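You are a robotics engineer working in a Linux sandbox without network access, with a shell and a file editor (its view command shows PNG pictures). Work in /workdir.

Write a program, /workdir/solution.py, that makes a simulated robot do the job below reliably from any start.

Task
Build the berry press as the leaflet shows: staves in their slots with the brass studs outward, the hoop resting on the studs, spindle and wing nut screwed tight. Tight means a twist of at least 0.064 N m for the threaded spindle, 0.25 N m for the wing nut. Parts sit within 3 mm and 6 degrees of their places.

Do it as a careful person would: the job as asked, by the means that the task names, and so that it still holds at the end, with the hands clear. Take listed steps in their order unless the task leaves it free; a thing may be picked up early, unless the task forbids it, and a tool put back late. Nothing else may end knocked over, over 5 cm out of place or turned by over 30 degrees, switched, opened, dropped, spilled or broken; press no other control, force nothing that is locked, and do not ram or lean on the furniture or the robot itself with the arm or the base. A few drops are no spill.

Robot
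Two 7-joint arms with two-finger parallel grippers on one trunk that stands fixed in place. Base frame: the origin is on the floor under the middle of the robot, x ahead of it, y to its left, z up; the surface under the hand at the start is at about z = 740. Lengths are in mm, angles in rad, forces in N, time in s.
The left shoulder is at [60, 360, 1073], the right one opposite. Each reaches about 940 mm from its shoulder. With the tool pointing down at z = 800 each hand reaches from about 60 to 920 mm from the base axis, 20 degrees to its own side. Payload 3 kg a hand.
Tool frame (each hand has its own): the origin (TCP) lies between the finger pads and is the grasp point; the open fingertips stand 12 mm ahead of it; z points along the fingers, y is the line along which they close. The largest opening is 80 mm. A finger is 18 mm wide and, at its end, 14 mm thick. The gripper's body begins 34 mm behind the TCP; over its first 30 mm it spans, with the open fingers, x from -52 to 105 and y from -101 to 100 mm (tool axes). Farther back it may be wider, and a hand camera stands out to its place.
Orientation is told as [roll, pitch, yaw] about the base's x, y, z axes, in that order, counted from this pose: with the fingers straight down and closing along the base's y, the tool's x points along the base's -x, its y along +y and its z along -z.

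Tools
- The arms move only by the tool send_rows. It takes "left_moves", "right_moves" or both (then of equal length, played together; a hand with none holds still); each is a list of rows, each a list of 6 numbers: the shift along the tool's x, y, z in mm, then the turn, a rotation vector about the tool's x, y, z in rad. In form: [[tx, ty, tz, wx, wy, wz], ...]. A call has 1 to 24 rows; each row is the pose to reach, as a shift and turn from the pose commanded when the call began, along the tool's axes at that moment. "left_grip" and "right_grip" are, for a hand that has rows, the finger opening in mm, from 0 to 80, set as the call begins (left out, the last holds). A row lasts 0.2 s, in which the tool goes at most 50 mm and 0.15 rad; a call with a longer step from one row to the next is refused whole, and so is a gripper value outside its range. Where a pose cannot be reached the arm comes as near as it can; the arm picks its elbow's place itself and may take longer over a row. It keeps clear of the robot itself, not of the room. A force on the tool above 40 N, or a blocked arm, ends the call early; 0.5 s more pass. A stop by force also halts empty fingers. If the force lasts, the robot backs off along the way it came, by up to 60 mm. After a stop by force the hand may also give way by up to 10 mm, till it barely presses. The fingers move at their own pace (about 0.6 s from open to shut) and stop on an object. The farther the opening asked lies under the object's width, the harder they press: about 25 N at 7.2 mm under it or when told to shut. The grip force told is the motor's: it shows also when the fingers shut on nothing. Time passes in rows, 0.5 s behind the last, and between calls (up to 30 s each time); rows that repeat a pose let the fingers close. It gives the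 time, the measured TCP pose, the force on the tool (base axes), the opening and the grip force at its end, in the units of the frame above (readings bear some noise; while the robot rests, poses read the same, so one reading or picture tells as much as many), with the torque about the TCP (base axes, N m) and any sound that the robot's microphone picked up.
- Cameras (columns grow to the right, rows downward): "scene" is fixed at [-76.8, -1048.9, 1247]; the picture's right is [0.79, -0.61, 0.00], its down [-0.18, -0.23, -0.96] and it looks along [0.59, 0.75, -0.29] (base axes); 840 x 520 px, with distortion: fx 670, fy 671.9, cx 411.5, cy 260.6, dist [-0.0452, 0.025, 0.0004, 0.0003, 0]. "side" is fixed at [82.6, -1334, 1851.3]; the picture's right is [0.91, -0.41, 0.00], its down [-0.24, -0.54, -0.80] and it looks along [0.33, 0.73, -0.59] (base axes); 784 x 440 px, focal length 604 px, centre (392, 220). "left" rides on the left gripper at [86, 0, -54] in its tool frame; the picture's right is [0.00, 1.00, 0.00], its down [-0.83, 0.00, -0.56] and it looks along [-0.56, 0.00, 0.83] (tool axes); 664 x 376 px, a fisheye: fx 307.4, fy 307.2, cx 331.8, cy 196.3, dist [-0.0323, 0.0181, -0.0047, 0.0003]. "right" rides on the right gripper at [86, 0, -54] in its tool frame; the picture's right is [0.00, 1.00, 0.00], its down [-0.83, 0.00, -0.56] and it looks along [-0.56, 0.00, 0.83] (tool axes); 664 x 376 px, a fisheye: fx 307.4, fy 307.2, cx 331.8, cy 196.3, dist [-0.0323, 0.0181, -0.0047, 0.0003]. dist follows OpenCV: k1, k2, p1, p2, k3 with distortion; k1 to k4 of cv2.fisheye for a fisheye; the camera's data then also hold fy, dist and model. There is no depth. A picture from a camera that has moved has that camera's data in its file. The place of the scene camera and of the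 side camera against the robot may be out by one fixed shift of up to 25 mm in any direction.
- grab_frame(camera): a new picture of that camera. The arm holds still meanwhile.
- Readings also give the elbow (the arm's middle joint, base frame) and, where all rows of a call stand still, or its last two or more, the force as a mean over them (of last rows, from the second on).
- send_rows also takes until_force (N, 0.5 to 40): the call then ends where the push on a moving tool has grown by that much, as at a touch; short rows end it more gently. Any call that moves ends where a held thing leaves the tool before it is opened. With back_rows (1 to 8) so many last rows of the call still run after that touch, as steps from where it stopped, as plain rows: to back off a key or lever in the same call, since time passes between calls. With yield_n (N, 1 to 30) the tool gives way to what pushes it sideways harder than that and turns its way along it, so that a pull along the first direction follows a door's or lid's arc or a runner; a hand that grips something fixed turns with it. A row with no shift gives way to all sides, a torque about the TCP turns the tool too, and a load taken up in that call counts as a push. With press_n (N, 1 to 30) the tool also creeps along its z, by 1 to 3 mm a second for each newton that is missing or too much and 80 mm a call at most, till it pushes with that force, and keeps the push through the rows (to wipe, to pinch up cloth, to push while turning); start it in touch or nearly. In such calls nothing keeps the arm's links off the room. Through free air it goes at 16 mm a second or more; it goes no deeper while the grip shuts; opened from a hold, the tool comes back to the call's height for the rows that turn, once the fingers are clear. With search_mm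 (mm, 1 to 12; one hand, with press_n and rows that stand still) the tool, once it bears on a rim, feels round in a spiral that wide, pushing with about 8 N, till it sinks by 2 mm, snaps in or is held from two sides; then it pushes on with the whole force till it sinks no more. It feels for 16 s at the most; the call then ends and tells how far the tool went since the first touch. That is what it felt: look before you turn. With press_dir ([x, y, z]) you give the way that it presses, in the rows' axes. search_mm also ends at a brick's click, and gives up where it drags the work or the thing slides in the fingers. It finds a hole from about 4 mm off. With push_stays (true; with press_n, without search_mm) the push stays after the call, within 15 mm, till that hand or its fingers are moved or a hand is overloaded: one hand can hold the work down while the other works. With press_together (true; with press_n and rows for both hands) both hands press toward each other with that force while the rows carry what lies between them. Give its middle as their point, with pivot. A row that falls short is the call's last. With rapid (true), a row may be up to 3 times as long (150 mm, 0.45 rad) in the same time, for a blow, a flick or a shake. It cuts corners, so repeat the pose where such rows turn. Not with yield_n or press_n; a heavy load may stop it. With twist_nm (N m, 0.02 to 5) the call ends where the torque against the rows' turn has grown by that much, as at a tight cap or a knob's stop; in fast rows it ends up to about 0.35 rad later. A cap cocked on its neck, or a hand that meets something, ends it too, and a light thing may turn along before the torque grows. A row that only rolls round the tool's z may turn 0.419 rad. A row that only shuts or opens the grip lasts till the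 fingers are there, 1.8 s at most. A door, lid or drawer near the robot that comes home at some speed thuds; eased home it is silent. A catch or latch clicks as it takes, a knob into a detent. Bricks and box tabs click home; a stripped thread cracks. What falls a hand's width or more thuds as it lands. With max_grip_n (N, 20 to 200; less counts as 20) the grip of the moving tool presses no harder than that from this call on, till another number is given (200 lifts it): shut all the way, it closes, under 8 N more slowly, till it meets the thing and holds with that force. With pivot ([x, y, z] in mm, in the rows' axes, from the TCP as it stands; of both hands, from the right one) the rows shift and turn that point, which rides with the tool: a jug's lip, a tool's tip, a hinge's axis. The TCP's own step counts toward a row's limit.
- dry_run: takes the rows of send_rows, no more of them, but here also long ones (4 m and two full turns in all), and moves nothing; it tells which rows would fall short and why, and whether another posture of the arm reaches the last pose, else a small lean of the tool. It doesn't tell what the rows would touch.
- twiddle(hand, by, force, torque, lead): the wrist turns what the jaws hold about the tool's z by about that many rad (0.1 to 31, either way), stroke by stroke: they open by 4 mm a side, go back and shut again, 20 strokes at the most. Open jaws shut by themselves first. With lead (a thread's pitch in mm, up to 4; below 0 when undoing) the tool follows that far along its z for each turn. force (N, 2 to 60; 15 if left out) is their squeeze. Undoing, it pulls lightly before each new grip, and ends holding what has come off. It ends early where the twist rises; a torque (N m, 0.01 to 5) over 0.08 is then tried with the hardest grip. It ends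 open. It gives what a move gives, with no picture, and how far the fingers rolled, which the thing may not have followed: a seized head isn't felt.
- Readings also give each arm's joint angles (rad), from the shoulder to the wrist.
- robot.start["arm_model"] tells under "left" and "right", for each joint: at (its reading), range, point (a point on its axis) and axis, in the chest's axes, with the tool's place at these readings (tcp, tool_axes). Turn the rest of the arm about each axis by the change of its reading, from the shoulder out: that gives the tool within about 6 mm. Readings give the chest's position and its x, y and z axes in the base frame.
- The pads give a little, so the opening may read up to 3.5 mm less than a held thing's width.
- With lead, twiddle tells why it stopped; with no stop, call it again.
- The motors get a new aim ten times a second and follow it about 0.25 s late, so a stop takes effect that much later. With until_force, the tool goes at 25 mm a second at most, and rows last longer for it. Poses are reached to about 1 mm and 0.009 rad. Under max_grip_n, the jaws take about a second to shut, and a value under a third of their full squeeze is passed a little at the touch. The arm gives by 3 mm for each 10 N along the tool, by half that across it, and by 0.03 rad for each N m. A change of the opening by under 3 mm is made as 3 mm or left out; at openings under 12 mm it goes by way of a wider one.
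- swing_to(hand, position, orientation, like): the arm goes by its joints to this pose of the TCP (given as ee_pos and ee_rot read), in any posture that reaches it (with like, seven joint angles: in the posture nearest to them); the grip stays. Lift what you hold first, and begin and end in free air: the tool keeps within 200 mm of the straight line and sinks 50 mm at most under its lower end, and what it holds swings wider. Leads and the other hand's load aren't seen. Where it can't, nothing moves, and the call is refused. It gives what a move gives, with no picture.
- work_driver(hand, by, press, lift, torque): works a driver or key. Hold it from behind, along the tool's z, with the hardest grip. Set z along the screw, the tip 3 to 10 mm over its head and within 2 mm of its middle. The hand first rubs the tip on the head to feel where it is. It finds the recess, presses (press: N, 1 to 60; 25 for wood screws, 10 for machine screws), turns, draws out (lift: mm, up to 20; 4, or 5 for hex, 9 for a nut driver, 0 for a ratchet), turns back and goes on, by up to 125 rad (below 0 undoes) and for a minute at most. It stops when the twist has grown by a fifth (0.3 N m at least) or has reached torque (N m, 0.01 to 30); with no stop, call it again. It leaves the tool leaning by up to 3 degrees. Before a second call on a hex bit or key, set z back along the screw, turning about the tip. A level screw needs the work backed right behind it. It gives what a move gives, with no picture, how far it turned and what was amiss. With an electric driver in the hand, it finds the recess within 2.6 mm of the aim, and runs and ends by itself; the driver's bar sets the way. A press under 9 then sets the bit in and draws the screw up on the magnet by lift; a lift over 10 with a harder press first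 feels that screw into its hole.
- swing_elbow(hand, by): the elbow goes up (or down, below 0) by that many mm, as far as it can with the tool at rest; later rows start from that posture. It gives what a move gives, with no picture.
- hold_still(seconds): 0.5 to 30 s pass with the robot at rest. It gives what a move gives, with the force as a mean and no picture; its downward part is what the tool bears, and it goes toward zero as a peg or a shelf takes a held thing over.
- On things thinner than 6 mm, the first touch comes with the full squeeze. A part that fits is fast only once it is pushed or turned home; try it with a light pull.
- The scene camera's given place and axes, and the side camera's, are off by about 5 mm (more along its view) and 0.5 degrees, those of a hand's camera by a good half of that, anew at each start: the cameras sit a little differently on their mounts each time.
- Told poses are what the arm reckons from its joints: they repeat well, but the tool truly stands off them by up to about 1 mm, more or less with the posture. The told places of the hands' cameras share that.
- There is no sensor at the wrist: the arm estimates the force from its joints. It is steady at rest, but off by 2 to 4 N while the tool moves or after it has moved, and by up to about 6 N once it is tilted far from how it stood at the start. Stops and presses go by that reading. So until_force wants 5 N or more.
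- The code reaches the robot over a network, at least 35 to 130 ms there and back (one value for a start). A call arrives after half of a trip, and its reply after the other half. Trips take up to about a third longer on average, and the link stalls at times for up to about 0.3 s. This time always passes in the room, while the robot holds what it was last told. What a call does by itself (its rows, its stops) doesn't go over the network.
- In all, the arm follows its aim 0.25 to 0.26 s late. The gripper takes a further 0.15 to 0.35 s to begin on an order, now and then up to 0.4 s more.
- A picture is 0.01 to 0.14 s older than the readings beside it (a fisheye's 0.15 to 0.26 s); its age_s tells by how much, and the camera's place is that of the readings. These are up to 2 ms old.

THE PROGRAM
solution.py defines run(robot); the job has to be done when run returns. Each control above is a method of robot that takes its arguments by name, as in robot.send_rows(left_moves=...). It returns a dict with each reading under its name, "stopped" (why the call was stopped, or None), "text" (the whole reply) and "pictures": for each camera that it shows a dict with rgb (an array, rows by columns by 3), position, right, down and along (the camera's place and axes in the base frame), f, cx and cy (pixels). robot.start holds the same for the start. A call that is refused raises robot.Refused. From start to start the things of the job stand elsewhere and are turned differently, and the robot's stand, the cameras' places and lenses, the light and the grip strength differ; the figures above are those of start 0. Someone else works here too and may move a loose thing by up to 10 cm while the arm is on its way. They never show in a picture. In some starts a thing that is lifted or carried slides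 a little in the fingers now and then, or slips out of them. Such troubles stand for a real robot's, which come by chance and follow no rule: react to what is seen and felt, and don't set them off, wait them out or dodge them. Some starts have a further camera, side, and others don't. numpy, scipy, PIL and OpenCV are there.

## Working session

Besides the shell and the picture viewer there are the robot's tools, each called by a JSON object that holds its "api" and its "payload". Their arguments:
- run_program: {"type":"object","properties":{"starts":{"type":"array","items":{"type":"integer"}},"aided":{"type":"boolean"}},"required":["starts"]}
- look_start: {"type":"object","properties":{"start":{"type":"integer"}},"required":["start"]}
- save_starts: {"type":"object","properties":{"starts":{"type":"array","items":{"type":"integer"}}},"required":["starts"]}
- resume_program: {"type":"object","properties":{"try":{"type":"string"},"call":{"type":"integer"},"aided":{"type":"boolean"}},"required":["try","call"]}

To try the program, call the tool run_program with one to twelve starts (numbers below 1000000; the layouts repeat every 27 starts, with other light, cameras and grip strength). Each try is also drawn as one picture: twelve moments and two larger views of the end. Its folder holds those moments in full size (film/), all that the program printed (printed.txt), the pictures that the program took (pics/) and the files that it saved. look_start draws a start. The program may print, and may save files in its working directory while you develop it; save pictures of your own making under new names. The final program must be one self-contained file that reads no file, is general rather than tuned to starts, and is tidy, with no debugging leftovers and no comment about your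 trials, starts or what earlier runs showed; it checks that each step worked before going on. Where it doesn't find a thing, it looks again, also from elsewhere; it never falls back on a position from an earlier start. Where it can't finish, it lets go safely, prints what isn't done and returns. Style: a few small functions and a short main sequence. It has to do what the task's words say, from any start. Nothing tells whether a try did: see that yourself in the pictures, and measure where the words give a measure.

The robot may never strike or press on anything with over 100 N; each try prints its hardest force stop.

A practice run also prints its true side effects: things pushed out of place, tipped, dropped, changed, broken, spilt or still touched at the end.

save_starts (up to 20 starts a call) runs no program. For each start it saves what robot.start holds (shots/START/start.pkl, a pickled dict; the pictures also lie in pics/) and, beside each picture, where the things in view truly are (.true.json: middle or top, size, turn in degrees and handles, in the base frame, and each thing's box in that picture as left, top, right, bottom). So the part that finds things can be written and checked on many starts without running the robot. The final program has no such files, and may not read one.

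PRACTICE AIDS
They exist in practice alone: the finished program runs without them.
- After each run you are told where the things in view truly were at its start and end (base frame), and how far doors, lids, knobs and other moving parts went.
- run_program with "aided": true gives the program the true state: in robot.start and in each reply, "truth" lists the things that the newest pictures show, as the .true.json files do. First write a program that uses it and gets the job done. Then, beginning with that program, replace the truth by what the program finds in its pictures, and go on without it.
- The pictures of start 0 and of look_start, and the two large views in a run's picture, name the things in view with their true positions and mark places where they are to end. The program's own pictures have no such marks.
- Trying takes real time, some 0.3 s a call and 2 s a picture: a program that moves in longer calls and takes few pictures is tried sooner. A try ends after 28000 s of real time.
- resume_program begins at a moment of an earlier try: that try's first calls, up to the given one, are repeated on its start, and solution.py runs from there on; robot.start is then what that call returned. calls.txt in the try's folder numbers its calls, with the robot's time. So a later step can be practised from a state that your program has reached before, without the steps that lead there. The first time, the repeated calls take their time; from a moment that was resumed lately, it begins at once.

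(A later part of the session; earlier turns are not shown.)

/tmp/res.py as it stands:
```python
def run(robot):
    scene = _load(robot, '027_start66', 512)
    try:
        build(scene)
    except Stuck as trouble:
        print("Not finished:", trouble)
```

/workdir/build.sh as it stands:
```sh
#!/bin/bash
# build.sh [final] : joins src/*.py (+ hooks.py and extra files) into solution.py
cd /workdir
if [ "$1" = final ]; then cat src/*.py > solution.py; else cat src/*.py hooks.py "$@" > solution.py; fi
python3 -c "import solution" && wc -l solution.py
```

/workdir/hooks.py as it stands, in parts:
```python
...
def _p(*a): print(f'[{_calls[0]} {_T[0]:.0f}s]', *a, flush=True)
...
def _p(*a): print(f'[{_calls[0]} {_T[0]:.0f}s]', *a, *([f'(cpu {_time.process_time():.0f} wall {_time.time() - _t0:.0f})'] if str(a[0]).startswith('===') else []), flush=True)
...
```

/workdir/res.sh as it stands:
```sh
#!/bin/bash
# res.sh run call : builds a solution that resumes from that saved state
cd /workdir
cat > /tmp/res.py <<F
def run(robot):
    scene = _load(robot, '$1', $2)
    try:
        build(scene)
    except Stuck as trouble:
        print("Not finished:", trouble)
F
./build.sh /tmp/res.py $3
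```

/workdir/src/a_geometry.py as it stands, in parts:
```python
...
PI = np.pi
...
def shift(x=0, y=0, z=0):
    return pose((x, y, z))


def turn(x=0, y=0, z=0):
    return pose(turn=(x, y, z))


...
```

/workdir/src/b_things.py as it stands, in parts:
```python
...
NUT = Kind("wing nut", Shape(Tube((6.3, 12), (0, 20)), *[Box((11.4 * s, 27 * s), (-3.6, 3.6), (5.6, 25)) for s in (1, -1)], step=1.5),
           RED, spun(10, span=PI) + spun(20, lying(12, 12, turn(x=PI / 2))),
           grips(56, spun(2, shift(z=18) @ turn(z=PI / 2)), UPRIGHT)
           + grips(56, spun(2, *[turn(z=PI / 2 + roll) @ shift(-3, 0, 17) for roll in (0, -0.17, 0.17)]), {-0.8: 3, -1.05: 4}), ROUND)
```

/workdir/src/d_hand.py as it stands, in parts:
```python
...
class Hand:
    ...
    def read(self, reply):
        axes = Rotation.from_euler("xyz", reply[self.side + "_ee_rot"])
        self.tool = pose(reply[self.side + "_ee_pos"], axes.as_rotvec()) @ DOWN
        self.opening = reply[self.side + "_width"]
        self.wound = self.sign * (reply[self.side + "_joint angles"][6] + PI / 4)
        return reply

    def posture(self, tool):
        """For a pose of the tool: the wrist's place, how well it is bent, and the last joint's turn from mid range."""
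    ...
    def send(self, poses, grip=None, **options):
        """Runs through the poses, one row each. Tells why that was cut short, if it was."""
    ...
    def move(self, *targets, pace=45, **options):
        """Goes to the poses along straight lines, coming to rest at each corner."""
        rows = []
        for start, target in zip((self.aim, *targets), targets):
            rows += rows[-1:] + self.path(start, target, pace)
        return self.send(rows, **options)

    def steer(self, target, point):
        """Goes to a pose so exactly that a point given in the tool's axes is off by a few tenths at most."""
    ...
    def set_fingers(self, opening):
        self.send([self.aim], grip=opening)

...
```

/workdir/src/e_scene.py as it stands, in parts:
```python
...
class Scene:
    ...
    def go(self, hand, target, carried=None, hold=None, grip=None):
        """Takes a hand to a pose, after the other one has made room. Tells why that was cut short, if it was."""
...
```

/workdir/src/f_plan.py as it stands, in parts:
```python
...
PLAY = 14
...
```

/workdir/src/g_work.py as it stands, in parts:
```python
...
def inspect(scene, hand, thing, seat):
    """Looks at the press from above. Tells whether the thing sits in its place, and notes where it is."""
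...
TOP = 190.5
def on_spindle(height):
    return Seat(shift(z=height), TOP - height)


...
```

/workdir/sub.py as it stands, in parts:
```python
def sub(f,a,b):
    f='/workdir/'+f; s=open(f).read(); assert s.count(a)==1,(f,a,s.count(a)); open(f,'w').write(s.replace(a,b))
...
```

```bash
cd /workdir && cat src/g_work.py hooks.py
```

```text
# ---------------------------------------------------------------- taking and fitting

Seat = collections.namedtuple("Seat", "place entry")


def differ(first, second, distance, angle):
    step = as_row(inv(first) @ second)
    return norm(step[:3]) > distance or norm(step[3:]) > angle


def take(scene, things, goals):
    """Grips one of the things in a way that suits one of the goals. Gives the plan and the thing's pose in the hand."""
    for _ in range(8):
        plan = best_plan(scene, things, goals)
        if plan is None:
            raise Stuck(f"no hand can get at the {things[0].kind.name}")
        _, hand, thing, grip, _ = plan
        opening, expected = grip.width + PLAY, thing.place @ grip.tool
        scene.go(hand, expected @ HOVER, grip=opening)
        if not scene.follow(hand.look(), thing):
            scene.find([thing], [expected[:3, 3]])
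            continue
        tool = thing.place @ grip.tool
        if differ(expected, tool, 10, 0.25) or hand.strain(tool) + crowding(scene, hand, tool, opening, thing) == np.inf:
            continue
        tool = shift(z=max(0, 1 - floor_gap(scene, tool, opening))) @ tool
        if not (hand.move(tool @ shift(z=-25)) or hand.move(tool, until_force=10)):
            x, _, z, _, pitch, _ = as_row(inv(hand.tool) @ thing.place @ grip.tool)
            hand.set_fingers(0)
            if hand.holds(grip.width):
                return plan, pose((x, 0, z), (0, pitch, 0)) @ inv(grip.tool)
            hand.set_fingers(opening)
        hand.move(tool @ HOVER)
    raise Stuck(f"the {things[0].kind.name} cannot be gripped")


def hold_seen(scene, view, thing, hold):
    """How the thing sits between the fingers now: as before, slid down a little, or shifted and tipped."""
    kind, place, axes = thing.kind, view.tool @ hold, view.tool @ turn(x=PI / 2)
    view.behind(scene.besides(thing))
    tries = [view.settle(kind, [place], 0, (0.4, 0.7, 0.3, 0.005, 0.005, 0.01), axes),
             view.settle(kind, [shift(z=-z) @ place for z in range(2, 16)], 0, (0.5, 1, 0.3, 0.005, 0.005, 0.015), axes),
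             view.settle(kind, [view.tool @ turn(y=angle) @ hold for angle in np.arange(-0.6, 0.61, 0.03)], 12,
                         (2, 2, 0.3, 0.005, 0.005, 0.05), axes)]
    seen = tries[np.argmax([seen.agreement - doubt for seen, doubt in zip(tries, (0, 0.06, 0.14))])]
    return inv(view.tool) @ seen.place


def lowest(scene, hand, thing, opening, tool_at, height):
    """How near to its place the hand can bring a thing before it would touch the press."""
    while height > 0:
        step = min(height, max(0.5, room(scene, hand, tool_at(height), opening, thing) - 1.5))
        if room(scene, hand, tool_at(height - step), opening, thing) < 1.5:
            break
        height -= step
    return height


def probe(hand, start, point, travel, least):
    """Goes down from start; where the held thing bears on a rim, tries a little ahead and behind. Tells whether it got that far."""
    ahead = unit(np.cross(start[:3, 1], [0, 0, 1]))
    for offset in (0, 1.2, -1.2, 2.5, -2.5, 4, -4):
        hand.steer(pose(offset * ahead) @ start, point)
        hand.move(shift(z=-travel) @ hand.aim, until_force=8)
        if start[2, 3] - hand.tool[2, 3] > least:
            return True
        hand.move(at_height(hand.aim, start[2, 3]))
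    return False


def lower(scene, plan, hold, seat):
    """Sets the held thing on its guide and takes it down as far as the hand can follow. Tells whether it went on."""
    _, hand, thing, grip, goal = plan
    twin = inv(scene.pan.place @ shift(z=seat.entry - SINK) @ seat.place) @ goal
    tool_at = lambda height: scene.pan.place @ shift(z=height) @ seat.place @ twin @ inv(hold)
    scene.go(hand, scene.route(hand, hand.aim, tool_at(0), thing, hold)[1], thing, hold)
    for _ in range(5):
        if not hand.holds(grip.width):
            return False
        view = hand.look()
        hold = hold_seen(scene, view, thing, hold)
        thing.place = view.tool @ hold
        if not scene.follow(view, scene.pan):
            raise Stuck("the pan is not where it was")
        near = tool_at(seat.entry + 15)
        if differ(view.tool, near, 8, 0.08):
            above = at_height(near, max(near[2, 3], hand.aim[2, 3]))
            hand.move(above, above)
            hand.move(near, until_force=8)
            continue
        travel = seat.entry + 4 - lowest(scene, hand, thing, grip.width + PLAY, tool_at, seat.entry)
        if probe(hand, tool_at(seat.entry + 4), hold[:3, 3], travel, min(travel - 2, 16)):
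            thing.place = hand.tool @ hold
            return True
        hand.move(near)
    raise Stuck(f"the {thing.kind.name} does not go on")


def inspect(scene, hand, thing, seat):
    """Looks at the press from above. Tells whether the thing sits in its place, and notes where it is."""
    target = scene.pan.place @ seat.place
    tool = shift(*target[:2, 3], scene.pan.place[2, 3] + 240) @ turn(z=swing_and_yaw(hand.aim)[1]) @ DOWN
    hand.move(at_height(hand.aim, max(tool[2, 3], hand.aim[2, 3])), tool)
    view = hand.look()
    scene.follow(view, scene.pan)
    target = scene.pan.place @ seat.place
    target = min((target @ twin for twin in thing.kind.twins), key=lambda place: norm((place - thing.place)[:3, :3]))
    seen = view.behind(scene.besides(thing)).settle(thing.kind, [target], 0, (0.7, 0.7, 1.5, 0.02, 0.02, 0.04))
    if seen.agreement < 0.55 or differ(target, seen.place, 3, 0.09):
        raise Stuck("not seated")
    thing.place = target
    return True


def fit_part(scene, things, seat):
    """Takes one of the things and puts it in its place in the press."""
    for _ in range(5):
        goal = scene.pan.place @ shift(z=seat.entry - SINK) @ seat.place
        plan, hold = take(scene, things, [goal @ twin for twin in things[0].kind.twins])
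        went_on = lower(scene, plan, hold, seat)
        plan.hand.set_fingers(plan.grip.width + PLAY)
        if not went_on:
            scene.find([plan.thing])
        elif inspect(scene, plan.hand, plan.thing, seat):
            scene.fitted.append(plan.thing)
            return plan.thing
        things = [plan.thing]
    raise Stuck(f"the {things[0].kind.name} does not stay in its place")


def draw_pan_near(scene):
    """The pan stands too far off to work on: slides it toward the robot by its rim."""
    goal = work_place(scene)
    for _ in range(3):
        if norm((goal - scene.pan.place)[:2, 3]) < 15:
            return
        plan, hold = take(scene, [scene.pan], [goal])
        plan.hand.move(pose((goal - scene.pan.place)[:3, 3] * (1, 1, 0)) @ plan.hand.aim, pace=12)
        scene.pan.place = plan.hand.tool @ hold
        plan.hand.set_fingers(plan.grip.width + PLAY)
        scene.find_pan(scene.pan.place[:3, 3])
    raise Stuck("the pan cannot be drawn within reach")


def screw(scene, thing, torque, seat):
    """Turns a thing that stands on its thread till it is tight."""
    options = [(hand, thing.place @ grip.tool, grip.width) for hand in scene.hands for grip in thing.kind.grips if grip.cost == 0]
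    hand, tool, width = min(options, key=lambda option: option[0].strain(option[1]) + norm(option[0].aim - option[1]) / 500)
    scene.go(hand, tool @ shift(z=-30), grip=width + PLAY)
    hand.steer(tool @ shift(z=-22), np.zeros(3))
    hand.move(hand.aim @ shift(z=22), until_force=10)
    for _ in range(5):
        reply = hand.read(hand.robot.twiddle(hand=hand.side, by=31, force=30, lead=LEAD, torque=torque))
        hand.aim = hand.tool
        if reply["stopped"]:
            break
    hand.set_fingers(width + PLAY)
    thing.place = hand.tool @ inv(tool) @ thing.place
    if not (reply["stopped"] and inspect(scene, hand, thing, seat)):
        raise Stuck(f"the {thing.kind.name} is not screwed home")


SINK = 4
LEAD = 1.75
TOP = 190.5


def on_spindle(height):
    return Seat(shift(z=height), TOP - height)


def survey(scene):
    """Finds the boards, the pan and all the parts."""
    for hand in scene.hands:
        hand.move(at_height(hand.aim, hand.home[2, 3]), hand.home, grip=80)
    pads_seen = [scene.measure_mount(hand) for hand in scene.hands]
    for hand in scene.hands:
        scene.find_bench(hand)
        hand.move(hand.home)
    scene.add(SPINDLE, scene.bench @ SOCKET)
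    for place in RACK:
        scene.add(STAVE, scene.bench @ place)
    scene.find_pan(moved(scene.bench, np.array([80, 0, 0])))
    scene.find([scene.add(kind) for kind in (PLATE, STRAINER, SPACER, SPACER, WASHER, NUT, SPRING, HOOP)])
    return pads_seen


def prepare(scene):
    pads_seen = survey(scene)
    draw_pan_near(scene)
    for hand, view in zip(scene.hands, pads_seen):
        scene.calibrate(hand, view)


def steps(scene):
    """The leaflet's order."""
    return [(SPINDLE, Seat(shift(z=29.3), 4.1)), (STRAINER, on_spindle(33.4)), (SPRING, on_spindle(55.4)),
            *[(STAVE, Seat(slot, 18.2)) for slot in SLOTS[::2] + SLOTS[1::2]], (HOOP, Seat(shift(z=113), 21)), (PLATE, on_spindle(111.4)),
            (SPACER, on_spindle(141.4)), (SPACER, on_spindle(157.4)), (WASHER, on_spindle(173.4)), (NUT, on_spindle(TOP - 4))]


def build(scene):
    for kind, seat in steps(scene)[len(scene.fitted):]:
        thing = fit_part(scene, [thing for thing in scene.things if thing.kind is kind and thing not in scene.fitted], seat)
        if kind is SPINDLE:
            screw(scene, thing, 0.1, Seat(shift(z=22.5), 0))
        if kind is NUT:
            screw(scene, thing, 0.35, on_spindle(177.4))


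def run(robot):
    scene = Scene(robot)
    try:
        prepare(scene)
        build(scene)
    except Stuck as trouble:
        print("Not finished:", trouble)


# ---- development hooks
import pickle as _pk, time as _time
np.set_printoptions(precision=2, suppress=True, linewidth=200)
_n = [0]; _calls = [0]; _T = [0]; _S = [None]
def _p(*a): print(f'[{_calls[0]} {_T[0]:.0f}s]', *a, flush=True)
def _r(T): return None if T is None else np.round(as_row(T) * [1, 1, 1, 57.3, 57.3, 57.3], 1)
_init = View.__init__
def _vinit(self, picture, tool, opening, mount, tint):
    _init(self, picture, tool, opening, mount, tint); _n[0] += 1; self.n = _n[0]; sc = _S[0]
    _pk.dump(dict(picture={k: (cv2.imencode('.png', v)[1] if k == 'rgb' else v) for k, v in picture.items()}, tool=tool, opening=opening, mount=mount, tint=tint,
                  bench=sc.bench, things=[(t.kind.name, t.place, t in sc.fitted) for t in sc.things]), open('view%03d.pkl' % _n[0], 'wb'))
View.__init__ = _vinit
_settle = View.settle
def _vsettle(self, kind, guesses, reach, *a, **k):
    s = _settle(self, kind, guesses, reach, *a, **k)
    if reach != 7: _pk.dump((self.n, kind.name, s.place, s.agreement, reach), open('fits.pkl', 'ab')); _last.append('%.2f' % s.agreement)
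    return s
_last = []
def _ags():
    out = '/'.join(_last); _last.clear(); return out
View.settle = _vsettle
def _wrap(owner, name, show):
    old = owner[name] if isinstance(owner, dict) else getattr(owner, name)
    def new(*a, **k):
        out = old(*a, **k); text = show(out, *a, **k)
        if text: _p(text)
        return out
    owner.__setitem__(name, new) if isinstance(owner, dict) else setattr(owner, name, new)
_wrap(Scene, 'search', lambda s, sc, v, t: f'  search v{v.n} {t.kind.name} {s.score:.2f} {s.agreement:.2f} {_r(s.place)}' if s.score > .4 else None)
_wrap(Scene, 'measure_mount', lambda v, sc, h: f'mount {h.side} {_r(h.mount)}')
_wrap(Scene, 'calibrate', lambda o, sc, h, v: f'calibrated {h.side} {_r(inv(v.camera) @ v.tool @ h.mount)} pan {_r(sc.pan.place)}')
_wrap(Scene, 'find_bench', lambda o, sc, h: f'bench {_r(sc.bench)} tint {h.tint}')
_wrap(Scene, 'find_pan', lambda o, sc, *a: f'pan {_r(sc.pan.place)}')
_wrap(Hand, 'steer', lambda o, h, t, p: f'  steer miss {moved(t, p) - moved(h.tool, p)} rot {_r(inv(t) @ h.tool)[3:]}')
_wrap(globals(), 'best_plan', lambda p, sc, things, *a, **k: f'plan {things[0].kind.name} ' + (f'{p.hand.side} cost {p.cost:.1f} at {np.round(p.thing.place[:3, 3])} lean {norm(swing_and_yaw(p.thing.place @ p.grip.tool)[0]):.2f}>{norm(swing_and_yaw(p.goal @ p.grip.tool)[0]):.2f} wound {p.hand.posture(p.thing.place @ p.grip.tool)[2]:.1f}>{p.hand.posture(p.goal @ p.grip.tool)[2]:.1f}' if p else 'NONE'))
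_wrap(globals(), 'take', lambda o, *a, **k: f'  took, opening {o[0].hand.opening} off {_r(o[1] @ o[0].grip.tool)}')
_wrap(globals(), 'lowest', lambda o, *a, **k: f'  lowest {o:.1f} of {a[-1]:.1f}')
_wrap(globals(), 'lower', lambda o, sc, plan, hold, seat: f'  lowered {o} height {(plan.thing.place - sc.pan.place @ seat.place)[2, 3]:.1f}')
class _Robot:
    def __init__(s, robot): s.robot, s.start, s.Refused = robot, robot.start, robot.Refused
    def __getattr__(s, name):
        def call(**k):
            out = getattr(s.robot, name)(**k); _calls[0] += 1; _T[0] = out.get('t', _T[0])
            extra = {a: b for a, b in out.items() if a not in ('text', 'pictures', 'stopped', 't', 'truth', 'taken', 'stops so far') and not a.startswith(('left_', 'right_', 'chest')) and 'joints allow' not in a and not a.startswith('stopped in')}
            if name != 'dry_run' and (out.get('stopped') or extra or name == 'twiddle'):
                side = 'left' if 'left_moves' in k or k.get('hand') == 'left' else 'right'
                why = (out.get('stopped') or '').split(': ', 1)[-1].split(';')[0].replace('the force on the tool', 'F').replace('changed by as much as was asked', 'touch')[:70]
                _p('  !', name[:4], side[0], why, out.get(side + '_ee_pos'), out.get(side + '_force'), out.get(side + '_width'), str(extra)[:200] if extra else '')
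            return out
        return call
_sinit = Scene.__init__
def _scinit(self, robot): _sinit(self, _Robot(robot)); _S[0] = self
Scene.__init__ = _scinit
_KINDS = {k.name: k for k in (PAN, SPINDLE, STRAINER, SPRING, STAVE, HOOP, PLATE, SPACER, WASHER, NUT)}
def _save(sc):
    _pk.dump(dict(hands=[{k: v for k, v in vars(h).items() if k != 'robot'} for h in sc.hands], bench=sc.bench, t=_T[0],
                  things=[(t.kind.name, t.place) for t in sc.things], fitted=[sc.things.index(t) for t in sc.fitted]), open('state%03d.pkl' % _calls[0], 'wb'))
def _load(robot, run, call):
    d = _pk.load(open('/workdir/runs/%s/state%03d.pkl' % (run, call), 'rb')); _calls[0] = call; _n[0] = 100
    sc = Scene.__new__(Scene); _S[0] = sc; sc.hands = Hand.__new__(Hand), Hand.__new__(Hand); r = _Robot(robot)
    for h, v in zip(sc.hands, d['hands']): vars(h).update(v, robot=r)
    rep = r.hold_still(seconds=0.5); [h.read(rep) for h in sc.hands]
    sc.bench = d['bench']; sc.things = [Thing(_KINDS[n], p) for n, p in d['things']]; sc.pan = sc.things[0]; sc.fitted = [sc.things[i] for i in d['fitted']]
    return sc
_fit_part = fit_part
def fit_part(scene, things, *a, **k):
    _save(scene); _p('=== %s' % things[0].kind.name); out = _fit_part(scene, things, *a, **k); _save(scene); return out
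_follow = Scene.follow
def _sfollow(sc, v, t):
    old = t.place; _last.clear(); ok = _follow(sc, v, t); d = _r(inv(old) @ t.place)
    if t.kind is not PAN or not ok or norm(d) > 1.2: _p(f'  follow v{v.n} {t.kind.name} {ok} {_ags()} {np.round(t.place[:3, 3], 1)} tilt {np.degrees(np.arccos(min(1, t.place[2, 2]))):.0f} d {d}')
    return ok
Scene.follow = _sfollow
_hold_seen = hold_seen
def hold_seen(sc, v, t, hold):
    _last.clear(); new = _hold_seen(sc, v, t, hold); _p(f'  hold v{v.n} {_ags()} d {np.round((new - hold)[:3, 3], 1)} {_r(new @ inv(hold))[3:]}'); return new
_wrap(globals(), 'inspect', lambda o, sc, h, t, seat: f'  INSPECT v{_n[0]} {o} {_ags()}')
def _p(*a): print(f'[{_calls[0]} {_T[0]:.0f}s]', *a, *([f'(cpu {_time.process_time():.0f} wall {_time.time() - _t0:.0f})'] if str(a[0]).startswith('===') else []), flush=True)
_t0 = _time.time()
```

{"api": "resume_program", "payload": {"try": "027_start66", "call": 513}}

```text
start 66: the program ran to its end; ended at 1163 s after 60 calls; force stops 0; side effects: none; picture: runs/028_start66/film.png
truly, at the start (base frame, mm): berry press pan middle [795.0, 39.0, 767.0], turned -85.0 degrees; oak stave middle [614.0, 419.0, 800.0], turned -90.0 degrees; oak stave middle [614.0, 367.0, 800.0], turned -90.0 degrees; oak stave middle [614.0, 315.0, 800.0], turned -90.0 degrees; oak stave middle [614.0, 263.0, 800.0], turned -90.0 degrees; oak stave middle [614.0, 211.0, 800.0], turned -90.0 degrees; oak stave middle [674.0, 419.0, 800.0], turned -90.0 degrees; oak stave middle [674.0, 367.0, 800.0], turned -90.0 degrees; oak stave middle [674.0, 315.0, 800.0], turned -90.0 degrees; oak stave middle [674.0, 263.0, 800.0], turned -90.0 degrees; oak stave middle [674.0, 211.0, 800.0], turned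 -90.0 degrees; steel hoop middle [800.0, 315.0, 758.0], turned -90.0 degrees; strainer disc middle [835.0, -130.0, 761.0], turned -90.0 degrees; return spring middle [750.0, -315.0, 778.0], turned -90.0 degrees; pressure plate middle [715.0, -132.0, 765.0], turned -90.0 degrees; dark spacer middle [798.0, -376.0, 753.0], turned 103.0 degrees
truly, at the end (base frame, mm): berry press pan middle [607.0, 47.0, 767.0], turned -80.0 degrees; oak stave middle [623.0, 419.0, 801.0], turned -90.0 degrees; oak stave middle [614.0, 367.0, 800.0], turned -89.0 degrees; oak stave middle [623.0, 315.0, 801.0], turned -90.0 degrees; oak stave middle [619.0, 263.0, 801.0], turned -90.0 degrees; oak stave middle [575.0, 24.0, 824.0], turned -62.0 degrees; oak stave middle [677.0, 43.0, 824.0], turned 82.0 degrees; oak stave middle [646.0, 99.0, 824.0], turned 154.0 degrees; oak stave middle [583.0, 88.0, 824.0], turned -134.0 degrees; oak stave middle [683.0, 263.0, 801.0], turned -90.0 degrees; oak stave middle [632.0, -4.0, 824.0], turned 10.0 degrees; steel hoop middle [801.0, 323.0, 758.0], turned -89.0 degrees; strainer disc middle [623.0, 51.0, 785.0], turned -102.0 degrees; return spring middle [624.0, 49.0, 824.0], turned -94.0 degrees; pressure plate middle [623.0, 50.0, 867.0], turned -35.0 degrees; dark spacer middle [623.0, 50.0, 906.0], turned 114.0 degrees
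[513 915s] === wing nut (cpu 1 wall 524)
[513 915s] plan wing nut right cost 0.3 at [ 604. -249.  750.] lean 0.01>0.00 wound -0.9>-0.1
[517 920s]   follow v101 wing nut True 0.71/0.76 [ 603.9 -247.7  750.6] tilt 0 d [ 1.2 -0.5  0.6  0.1 -0.4  0.7]
[520 925s]   took, opening 56.1 off [-0.2  0.  -0.9 -0.  -0.3 -0. ]
[524 930s]   hold v102 0.64/0.30/0.65 d [ 0.1  0.3 -0.4] [-0.3 -0.5  0.3]
[524 930s]   lowest 0.0 of 4.0
[530 940s]   steer miss [0.14 0.16 0.04] rot [0.  0.2 0.1]
[531 941s]   ! send r F touch [622.4, 50.7, 946.0] [-2.8, 0.4, 1.0] 56.1 
[538 950s]   steer miss [-0.1  -0.47 -0.16] rot [0.  0.2 0.1]
[539 952s]   ! send r F touch [622.9, 51.9, 945.9] [-2.2, 0.7, 1.4] 56.1 
[546 962s]   steer miss [-0.16 -0.14  0.44] rot [ 0.  -0.6 -0.4]
[547 963s]   ! send r F touch [622.8, 49.2, 946.7] [-0.7, -1.1, -0.5] 56.1 
[550 967s]   steer miss [-0.18 -0.18 -0.16] rot [0.2 0.2 0. ]
[553 970s]   steer miss [ 0.14  0.24 -0.66] rot [0.2 0.2 0. ]
[554 971s]   lowered True height 1.6
[558 974s]   INSPECT v103 True 0.91/0.68
[564 982s]   steer miss [ 0.19 -0.05  0.09] rot [-0.   0.2  0.1]
[566 1050s]   ! twid r  [622.6, 49.9, 939.8] [-2.5, 1.9, -0.2] 71.0 {'fingers rolled': 18.326, 'strokes': 7}
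[567 1116s]   ! twid r  [622.2, 50.1, 936.3] [-2.4, 2.0, -0.5] 71.0 {'fingers rolled': 15.708, 'strokes': 6}
[568 1158s]   ! twid r the grip shut on nothing [622.5, 50.2, 932.8] [-2.4, 1.9, -0.9] 23.2 {'fingers rolled': 4.084, 'strokes': 3}
Not finished: not seated
```

View /workdir/runs/028_start66/film.png

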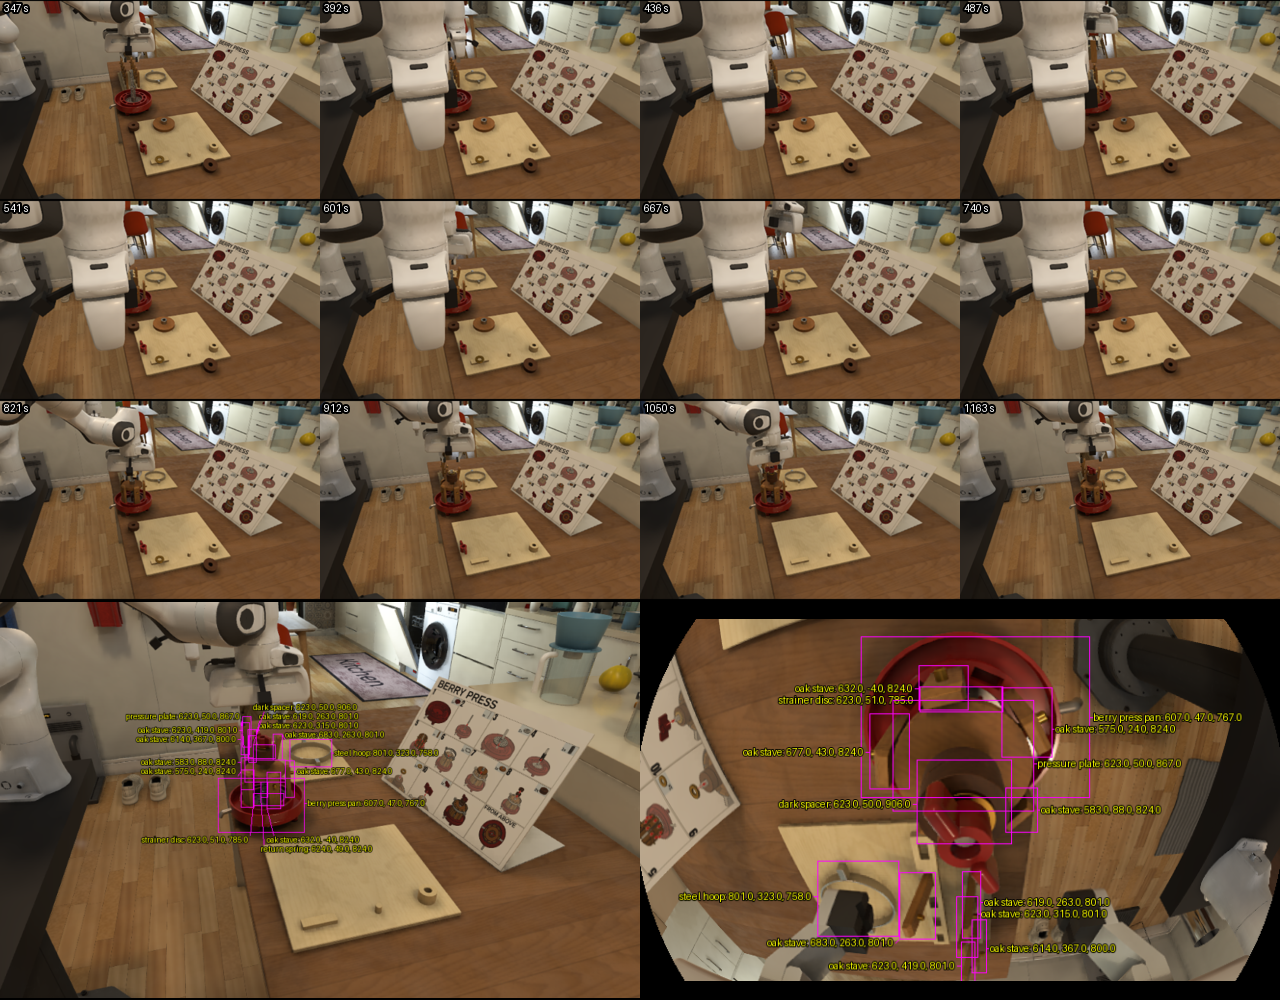

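```bash
cd /workdir && ls runs/028_start66 runs/028_start66/pics | head -50; tail -22 runs/028_start66/calls.txt | cut -c1-220; cat fv.py
```

```text
runs/028_start66:
calls.txt
film
film.png
fits.pkl
pics
printed.txt
solution.py
state513.pkl
state558.pkl
view101.pkl
view102.pkl
view103.pkl
view104.pkl

runs/028_start66/pics:
562_right.json
562_right.png
567_right.json
567_right.png
574_right.json
574_right.png
609_right.json
609_right.png
625_right.json
625_right.png
552 967.8 s send_rows
553 968.6 s send_rows
554 969.9 s send_rows
555 970.8 s send_rows
556 972.0 s send_rows
557 973.3 s send_rows
558 974.4 s hold_still
559 974.5 s grab_frame
560 975.6 s send_rows
561 976.8 s send_rows
562 978.2 s send_rows
563 979.6 s send_rows
564 981.1 s send_rows
565 982.5 s send_rows
566 984.0 s send_rows
567 1050.3 s twiddle
568 1115.8 s twiddle
569 1158.3 s twiddle
570 1159.9 s send_rows
571 1161.4 s send_rows
572 1162.5 s hold_still
573 1162.6 s grab_frame
# fv.py run view... : overlays the fits made on those views
from dev import *
run=glob.glob('runs/%s*'%sys.argv[1])[0]
fits=[]
with open(run+'/fits.pkl','rb') as f:
    while True:
        try: fits.append(pickle.load(f))
        except EOFError: break
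KINDS={k.name:k for k in (PAN,SPINDLE,STRAINER,SPRING,STAVE,HOOP,PLATE,SPACER,WASHER,NUT)}
ims=[]
for a in sys.argv[2:]:
    full=a.endswith('f'); i=int(a.rstrip('f'))
    v=loadv(run+'/view%03d.pkl'%i)
    mine=[f for f in fits if f[0]==i and f[1]!='pan'] or [f for f in fits if f[0]==i]
    if full or not mine:
        im=cv2.resize(topic(v)[::-1,::-1][:,144:520],(420,420),interpolation=cv2.INTER_CUBIC); cv2.putText(im,'v%d'%i,(4,16),0,.5,(0,255,255),1); ims.append(im); continue
    for n,name,T,ag,reach in mine:
        v.behind([])
        ims.append(overlay(v,[(KINDS[name].shape,T)],size=420,label='v%d %s r%d %.2f'%(i,name,reach,ag)))
sheet(ims)
```

```bash
cd /workdir && python3 fv.py 028 102 103 104 104f && grep -a "twid" runs/028_start66/printed.txt | cut -c1-250; cat dev.py; ls runs/028_start66/film
```

```text
[566 1050s]   ! twid r  [622.6, 49.9, 939.8] [-2.5, 1.9, -0.2] 71.0 {'fingers rolled': 18.326, 'strokes': 7}
[567 1116s]   ! twid r  [622.2, 50.1, 936.3] [-2.4, 2.0, -0.5] 71.0 {'fingers rolled': 15.708, 'strokes': 6}
[568 1158s]   ! twid r the grip shut on nothing [622.5, 50.2, 932.8] [-2.4, 1.9, -0.9] 23.2 {'fingers rolled': 4.084, 'strokes': 3}
import glob,pickle,json,time,sys
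exec(open('/workdir/src/a_geometry.py').read())
import os
for _f in ('b_things','c_vision','d_hand','e_scene','f_plan','g_work'):
    if os.path.exists(f'/workdir/src/{_f}.py'): exec(compile(open(f'/workdir/src/{_f}.py').read(),_f,'exec'))
np.set_printoptions(precision=3,suppress=True,linewidth=170)
def toolof(rep,side):
    T=np.eye(4); T[:3,:3]=Rotation.from_euler('xyz',rep[side+'_ee_rot']).as_matrix()@np.diag([-1.,1,-1]); T[:3,3]=rep[side+'_ee_pos']; return T
def camof(p):
    T=np.eye(4); u,_,vt=np.linalg.svd(np.array([p['right'],p['down'],p['along']],float).T); T[:3,:3]=u@vt; T[:3,3]=p['position']; return T
def overlay(v,things,size=500,half=None,label=None,rgb=None):
    uv=np.vstack([v.pixels(moved(inv(v.camera)@T,v.visible(s,inv(v.camera)@T)[:,0])) for s,T in things]+[np.zeros((0,2))])
    if not len(uv): uv=np.array([[332.,188]])
    c=(uv.min(0)+uv.max(0))/2; half=half or max((uv.max(0)-uv.min(0)).max()/2+12,25); sc=size/2/half
    M=np.array([[-sc,0,size/2+sc*c[0]],[0,-sc,size/2+sc*c[1]]])
    im=cv2.warpAffine(topic(v),M,(size,size),flags=cv2.INTER_CUBIC)
    for p in uv@M[:,:2].T+M[:,2]: cv2.circle(im,(int(p[0]*16),int(p[1]*16)),14,(0,255,0),-1,cv2.LINE_AA,4)
    if label: cv2.putText(im,label,(4,16),0,.5,(0,0,0),3); cv2.putText(im,label,(4,16),0,.5,(0,255,255),1)
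    return im
def topic(v): return (np.clip(v.light*1.7,0,1)**(1/2.2)*255).astype(np.uint8)[:,:,::-1].copy()
def sheet(ims,out='v/a.png',n=3):
    ims=list(ims)
    while len(ims)%n: ims.append(ims[0]*0)
    cv2.imwrite(out,np.vstack([np.hstack(ims[i:i+n]) for i in range(0,len(ims),n)]))
def loadv(f,mount=None):
    d=pickle.load(open(f,'rb')); p=d['picture']; p['rgb']=cv2.imdecode(p['rgb'],1)
    v=View(p,d['tool'],d['opening'],d['mount'] if mount is None else mount,d.get('tint',np.ones(3))); v.pic=p; v.mount=d['mount']; return v
def truth(s):
    T={}
    for f in glob.glob(f'/workdir/shots/{s%27}/pics/*.true.json'):
        for t in json.load(open(f))['things']: T[(t['name'],tuple(t['centre']))]=t
    return list(T.values())
RUNS={55:'runs/015_start55',**{s:f'runs/016_start{s}' for s in (57,60,61,70,73)}}
def refv(s,i):
    M={(a,b):m for a,b,m in pickle.load(open('/workdir/G.pkl','rb'))[1]}
    return loadv(RUNS[s]+'/view%03d.pkl'%i,M[(s,4 if i<10 else 15)])
def ortho(v,x0,x1,y0,y1,z,res=.5,grid=50):
    X,Y=np.meshgrid(np.arange(x1,x0,-res),np.arange(y1,y0,-res),indexing='ij'); P=np.stack([X,Y,X*0+z],-1)
    uv=v.pixels(moved(inv(v.camera),P)).astype(np.float32); im=cv2.remap(topic(v),uv,None,cv2.INTER_CUBIC)
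    for x in range(x0//grid*grid,x1,grid):
        r=int((x1-x)/res); cv2.putText(im,str(x),(0,r),0,.45,(255,255,0),1)
        for y in range(y0//grid*grid,y1,grid): cv2.drawMarker(im,(int((y1-y)/res),r),(255,255,0),0,7)
    for y in range(y0//grid*grid,y1,grid): cv2.putText(im,str(y),(int((y1-y)/res),12),0,.45,(255,255,0),1)
    return im
KINDS={k.name:k for k in (PAN,SPINDLE,STRAINER,SPRING,STAVE,HOOP,PLATE,SPACER,WASHER,NUT)}
def st(run,i):
    f=glob.glob('/workdir/runs/%s*/view%03d.pkl'%(run,i))[0]
    return loadv(f),pickle.load(open(f,'rb'))
def rw(T): return np.round(as_row(T)*[1,1,1,57.3,57.3,57.3],1)
00_347s.png
01_392s.png
02_436s.png
03_487s.png
04_541s.png
05_601s.png
06_667s.png
07_740s.png
08_821s.png
09_912s.png
10_1050s.png
11_1163s.png
```

View /workdir/v/a.png

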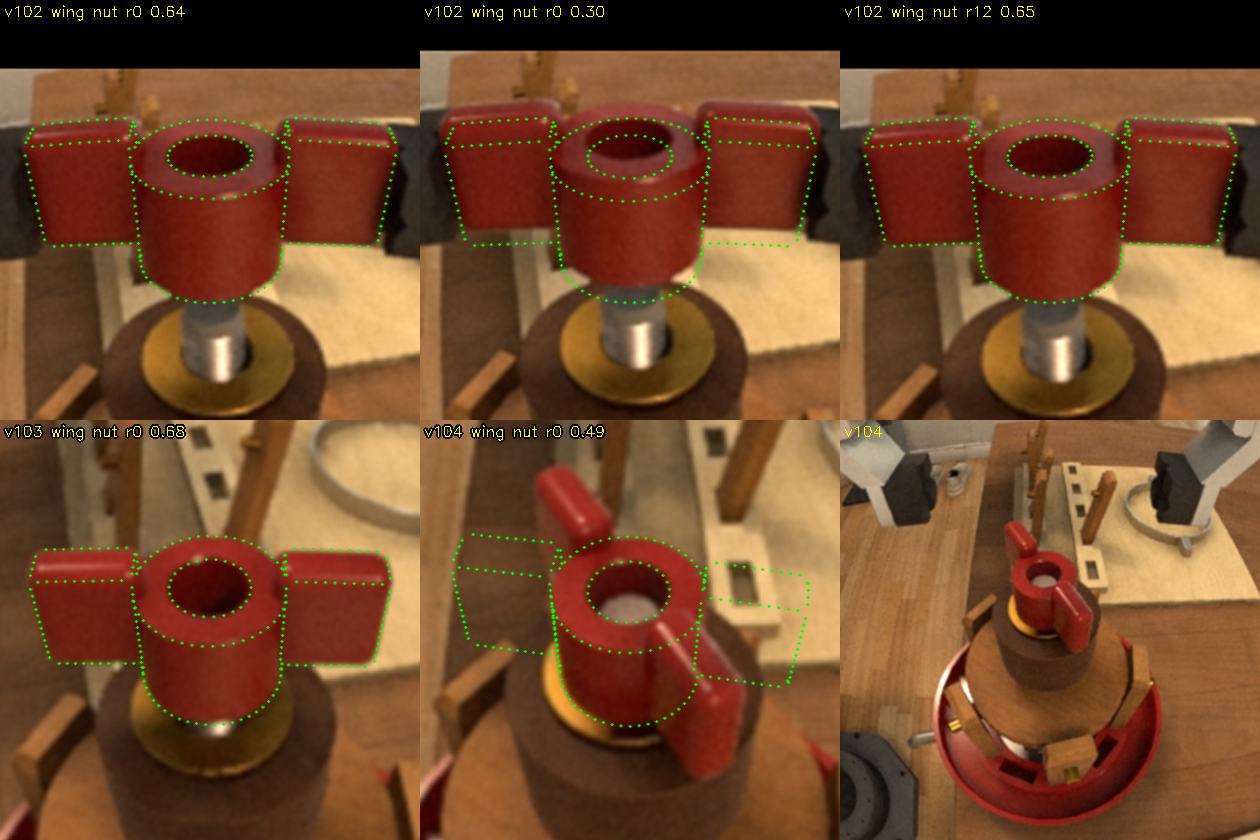

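```bash
cd /workdir && cat sub.py && grep -a "truly, at the end" runs/027_start66/printed.txt | cut -c1-200
python3 - <<'F'
from sub import *
sub('src/g_work.py','(NUT, on_spindle(TOP - 4))','(NUT, on_spindle(TOP - 2.5))')
F
cat > /tmp/x.py <<'F'
def screw(scene, thing, torque, seat):
    options = [(hand, thing.place @ grip.tool, grip.width) for hand in scene.hands for grip in thing.kind.grips if grip.cost == 0]
    hand, tool, width = min(options, key=lambda option: abs(option[0].posture(option[1])[2] - 1) + norm(option[0].aim - option[1]) / 50)
    scene.go(hand, tool @ shift(z=-30), grip=width + PLAY)
    hand.steer(tool @ shift(z=-22), np.zeros(3))
    hand.move(hand.aim @ shift(z=22), until_force=10)
    def tq(tag):
        r = hand.read(hand.robot.hold_still(seconds=0.5)); _p(tag, 'wound %.3f' % hand.wound, r[hand.side + '_torque'], r[hand.side + '_force'], r[hand.side + '_ee_pos'], hand.opening, r[hand.side + '_finger_force']); return r[hand.side + '_torque'][2]
    def roll(angle, step, **o):
        n = int(abs(angle) / step) + 1
        return hand.send([hand.aim @ turn(z=angle * k / n) for k in range(1, n + 1)], **o)
    tq('start')
    for k in range(18):
        hand.set_fingers(0)
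        t0 = tq('shut')
        stop = roll(hand.wound + PI / 2, 0.4 if k < 8 else 0.14, twist_nm=0.08)
        tq('turned %d' % k)
        if stop: break
        hand.set_fingers(68)
        hand.aim = hand.aim @ shift(z=0.875)
        hand.send([hand.aim])
        roll(-PI, 0.4)
    for k in range(25):
        roll(0.03, 0.04)
        if abs(tq('step') - t0) > 0.5: break
    hand.set_fingers(70)
    tq('open')
    thing.place = hand.tool @ inv(tool) @ thing.place
    inspect(scene, hand, thing, seat)
F
./res.sh 027_start66 512 /tmp/x.py
```

```text
def sub(f,a,b):
    f='/workdir/'+f; s=open(f).read(); assert s.count(a)==1,(f,a,s.count(a)); open(f,'w').write(s.replace(a,b))
def cut(f,a,b,new):
    f='/workdir/'+f; s=open(f).read(); i=s.index(a); j=s.index(b,i+1) if b else len(s); open(f,'w').write(s[:i]+new+s[j:])
1117 solution.py
```

{"api": "resume_program", "payload": {"try": "027_start66", "call": 513}}

```text
start 66: the program ran to its end; ended at 1019 s after 94 calls; force stops 0; side effects: none; picture: runs/029_start66/film.png
truly, at the start (base frame, mm): berry press pan middle [795.0, 39.0, 767.0], turned -85.0 degrees; oak stave middle [614.0, 419.0, 800.0], turned -90.0 degrees; oak stave middle [614.0, 367.0, 800.0], turned -90.0 degrees; oak stave middle [614.0, 315.0, 800.0], turned -90.0 degrees; oak stave middle [614.0, 263.0, 800.0], turned -90.0 degrees; oak stave middle [614.0, 211.0, 800.0], turned -90.0 degrees; oak stave middle [674.0, 419.0, 800.0], turned -90.0 degrees; oak stave middle [674.0, 367.0, 800.0], turned -90.0 degrees; oak stave middle [674.0, 315.0, 800.0], turned -90.0 degrees; oak stave middle [674.0, 263.0, 800.0], turned -90.0 degrees; oak stave middle [674.0, 211.0, 800.0], turned -90.0 degrees; steel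 hoop middle [800.0, 315.0, 758.0], turned -90.0 degrees; strainer disc middle [835.0, -130.0, 761.0], turned -90.0 degrees; return spring middle [750.0, -315.0, 778.0], turned -90.0 degrees; pressure plate middle [715.0, -132.0, 765.0], turned -90.0 degrees; dark spacer middle [798.0, -376.0, 753.0], turned 103.0 degrees
truly, at the end (base frame, mm): berry press pan middle [607.0, 48.0, 767.0], turned -80.0 degrees; oak stave middle [623.0, 419.0, 801.0], turned -90.0 degrees; oak stave middle [614.0, 367.0, 800.0], turned -89.0 degrees; oak stave middle [623.0, 315.0, 801.0], turned -90.0 degrees; oak stave middle [619.0, 263.0, 801.0], turned -90.0 degrees; oak stave middle [575.0, 24.0, 824.0], turned -62.0 degrees; oak stave middle [677.0, 43.0, 824.0], turned 82.0 degrees; oak stave middle [646.0, 100.0, 824.0], turned 154.0 degrees; oak stave middle [582.0, 88.0, 824.0], turned -134.0 degrees; oak stave middle [683.0, 263.0, 801.0], turned -90.0 degrees; oak stave middle [632.0, -4.0, 824.0], turned 10.0 degrees; steel hoop middle [801.0, 323.0, 758.0], turned -89.0 degrees; strainer disc middle [623.0, 51.0, 785.0], turned -102.0 degrees; return spring middle [623.0, 50.0, 824.0], turned -94.0 degrees; pressure plate middle [622.0, 51.0, 867.0], turned -35.0 degrees; dark spacer middle [622.0, 50.0, 906.0], turned 112.0 degrees
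0.5] [623.1, 49.9, 946.9] 56.1 44.6
[555 970s] step wound 0.793 [-0.2, -0.31, 0.21] [-2.6, 1.4, 0.9] [623.1, 49.9, 946.9] 56.1 45.1
[557 972s] step wound 0.763 [-0.14, -0.27, 0.13] [-2.6, 1.0, 0.7] [623.1, 49.9, 946.9] 56.1 44.7
[559 974s] step wound 0.737 [-0.11, -0.29, 0.25] [-2.5, 1.0, 0.9] [623.1, 49.9, 946.9] 56.1 44.6
[561 976s] step wound 0.709 [-0.12, -0.22, 0.22] [-1.6, 1.0, 0.0] [623.0, 49.8, 946.9] 56.1 44.4
[563 978s] step wound 0.679 [-0.17, -0.22, 0.29] [-1.7, 1.0, 0.7] [623.0, 49.8, 946.9] 56.1 44.9
[565 980s] step wound 0.650 [-0.18, -0.16, 0.2] [-0.9, 1.1, 0.1] [623.0, 49.9, 946.8] 56.1 44.5
[567 982s] step wound 0.627 [-0.14, -0.2, 0.18] [-1.4, 1.1, 0.0] [622.9, 49.9, 946.8] 56.1 45.1
[569 984s] step wound 0.597 [-0.17, -0.21, 0.12] [-1.6, 1.3, -0.3] [622.9, 49.8, 946.8] 56.1 45.4
[571 986s] step wound 0.568 [-0.11, -0.22, 0.09] [-2.0, 1.1, -0.2] [622.9, 49.8, 946.8] 56.1 44.5
[573 988s] step wound 0.540 [-0.19, -0.37, 0.13] [-3.3, 1.6, -1.0] [622.9, 49.8, 946.8] 56.1 44.3
[575 990s] step wound 0.510 [-0.15, -0.32, 0.08] [-2.9, 1.5, -1.0] [622.9, 49.7, 946.8] 56.1 44.9
[577 991s] step wound 0.484 [-0.21, -0.32, 0.13] [-2.7, 1.9, -0.5] [622.8, 49.7, 946.8] 56.1 44.2
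[579 993s] step wound 0.456 [-0.2, -0.25, 0.11] [-2.3, 1.7, -0.6] [622.8, 49.7, 946.8] 56.1 44.4
[581 995s] step wound 0.430 [-0.22, -0.32, 0.12] [-2.6, 2.0, -0.7] [622.8, 49.7, 946.8] 56.1 45.0
[583 997s] step wound 0.400 [-0.19, -0.33, 0.13] [-2.9, 1.7, 0.2] [622.8, 49.7, 946.8] 56.1 44.7
[585 999s] step wound 0.370 [-0.11, -0.31, 0.18] [-3.2, 1.8, 0.4] [622.7, 49.7, 946.8] 56.1 44.8
[587 1001s] step wound 0.346 [-0.19, -0.22, 0.12] [-3.0, 2.3, 0.5] [622.7, 49.7, 946.8] 56.1 45.2
[589 1003s] step wound 0.316 [-0.28, -0.15, 0.15] [-2.3, 2.8, 0.1] [622.7, 49.7, 946.8] 56.1 44.5
[591 1005s] step wound 0.288 [-0.12, -0.1, 0.12] [-1.8, 1.3, 0.0] [622.7, 49.7, 946.8] 56.1 45.0
[593 1007s] step wound 0.260 [-0.07, -0.05, 0.13] [-1.5, 0.9, -0.4] [622.6, 49.6, 946.8] 56.1 44.6
[595 1009s] step wound 0.234 [-0.03, -0.09, 0.09] [-1.5, 0.7, -1.3] [622.6, 49.6, 946.8] 56.1 45.0
[597 1011s] step wound 0.206 [-0.05, -0.17, 0.09] [-1.7, 0.4, -1.2] [622.6, 49.6, 946.7] 56.1 44.9
[599 1013s] step wound 0.177 [-0.03, -0.22, 0.09] [-1.5, 0.2, -1.5] [622.6, 49.6, 946.7] 56.1 45.4
[601 1015s] step wound 0.149 [-0.1, -0.16, 0.09] [-1.1, 1.0, -1.6] [622.6, 49.5, 946.8] 56.1 44.4
[603 1017s] open wound 0.149 [-0.1, -0.15, 0.07] [-1.0, 0.9, -1.7] [622.6, 49.5, 946.8] 70.1 0.1
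Not finished: not seated
```

```bash
cd /workdir && grep -av "^truly" runs/029_start66/printed.txt | cut -c1-190 | head -30; grep -a -i -E "torque|force" runs/029_start66/calls.txt | head -3
```

```text
[513 915s] === wing nut (cpu 0 wall 1)
[513 915s] plan wing nut right cost 0.3 at [ 604. -249.  750.] lean 0.01>0.00 wound -0.9>-0.1
[517 920s]   follow v101 wing nut True 0.70/0.72 [ 603.8 -247.6  750.5] tilt 0 d [ 1.3 -0.4  0.6  0.1 -0.4  0.5]
[520 925s]   took, opening 56.1 off [ 0.1  0.  -0.3 -0.   0.4 -0. ]
[524 931s]   hold v102 0.65/0.32/0.64 d [-0.1  0.2 -0.5] [ 0.  -0.5  0. ]
[524 931s]   lowest 0.0 of 2.5
[528 937s]   steer miss [-0.2   0.02  0.34] rot [-0.1 -0.2  0.3]
[529 938s]   ! send r F touch [622.4, 50.5, 946.6] [-2.3, 0.3, 1.0] 56.1 
[529 938s]   lowered True height 1.0
[533 942s]   INSPECT v103 True 0.92/0.70
[538 948s]   steer miss [-0.18 -0.18 -0.11] rot [0.1 0.  0.2]
[540 951s] start wound -0.183 [-0.01, -0.12, 0.17] [-0.5, 0.5, 0.3] [623.1, 50.2, 947.1] 70.1 0.0
[542 954s] shut wound -0.179 [0.03, -0.2, 0.14] [-0.9, 0.5, 0.0] [622.6, 50.3, 947.1] 56.1 45.5
[544 957s] turned 0 wound -1.490 [-0.07, -0.17, 0.22] [-4.7, 0.3, 1.4] [622.6, 50.6, 946.8] 56.1 44.8
[549 964s] shut wound 1.454 [0.18, -0.16, 0.11] [-0.5, -0.2, -1.0] [623.4, 50.5, 947.0] 56.1 45.3
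[550 965s]   ! send r the torque grew by the amount asked [623.1, 50.0, 946.9] [-2.1, 1.1, 0.8] 56.1 
[551 966s] turned 1 wound 0.847 [-0.21, -0.25, 0.15] [-2.2, 1.2, 0.5] [623.1, 49.9, 946.9] 56.1 44.7
[553 968s] step wound 0.817 [-0.17, -0.23, 0.18] [-2.3, 1.3, 0.5] [623.1, 49.9, 946.9] 56.1 44.6
[555 970s] step wound 0.793 [-0.2, -0.31, 0.21] [-2.6, 1.4, 0.9] [623.1, 49.9, 946.9] 56.1 45.1
[557 972s] step wound 0.763 [-0.14, -0.27, 0.13] [-2.6, 1.0, 0.7] [623.1, 49.9, 946.9] 56.1 44.7
[559 974s] step wound 0.737 [-0.11, -0.29, 0.25] [-2.5, 1.0, 0.9] [623.1, 49.9, 946.9] 56.1 44.6
[561 976s] step wound 0.709 [-0.12, -0.22, 0.22] [-1.6, 1.0, 0.0] [623.0, 49.8, 946.9] 56.1 44.4
[563 978s] step wound 0.679 [-0.17, -0.22, 0.29] [-1.7, 1.0, 0.7] [623.0, 49.8, 946.9] 56.1 44.9
[565 980s] step wound 0.650 [-0.18, -0.16, 0.2] [-0.9, 1.1, 0.1] [623.0, 49.9, 946.8] 56.1 44.5
[567 982s] step wound 0.627 [-0.14, -0.2, 0.18] [-1.4, 1.1, 0.0] [622.9, 49.9, 946.8] 56.1 45.1
[569 984s] step wound 0.597 [-0.17, -0.21, 0.12] [-1.6, 1.3, -0.3] [622.9, 49.8, 946.8] 56.1 45.4
[571 986s] step wound 0.568 [-0.11, -0.22, 0.09] [-2.0, 1.1, -0.2] [622.9, 49.8, 946.8] 56.1 44.5
[573 988s] step wound 0.540 [-0.19, -0.37, 0.13] [-3.3, 1.6, -1.0] [622.9, 49.8, 946.8] 56.1 44.3
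[575 990s] step wound 0.510 [-0.15, -0.32, 0.08] [-2.9, 1.5, -1.0] [622.9, 49.7, 946.8] 56.1 44.9
[577 991s] step wound 0.484 [-0.21, -0.32, 0.13] [-2.7, 1.9, -0.5] [622.8, 49.7, 946.8] 56.1 44.2
```

```bash
cd /workdir && python3 - <<'F'
s=open('/tmp/x.py').read()
s=s.replace("for k in range(1, n + 1)], **o)","for k in [*range(1, n + 1), n]], **o)").replace("twist_nm=0.08","twist_nm=0.22").replace("k < 8","k < 9").replace("range(25)","range(14)").replace("> 0.5: break","> 0.55: break")
s=s.replace("r[hand.side + '_torque'], r[hand.side + '_force'], r[hand.side + '_ee_pos'], hand.opening, r[hand.side + '_finger_force']","r[hand.side + '_torque'][2], r[hand.side + '_force'][2], r[hand.side + '_ee_pos'][2], hand.opening")
open('/tmp/x.py','w').write(s)
F
./res.sh 027_start66 512 /tmp/x.py
```

```text
1117 solution.py
```

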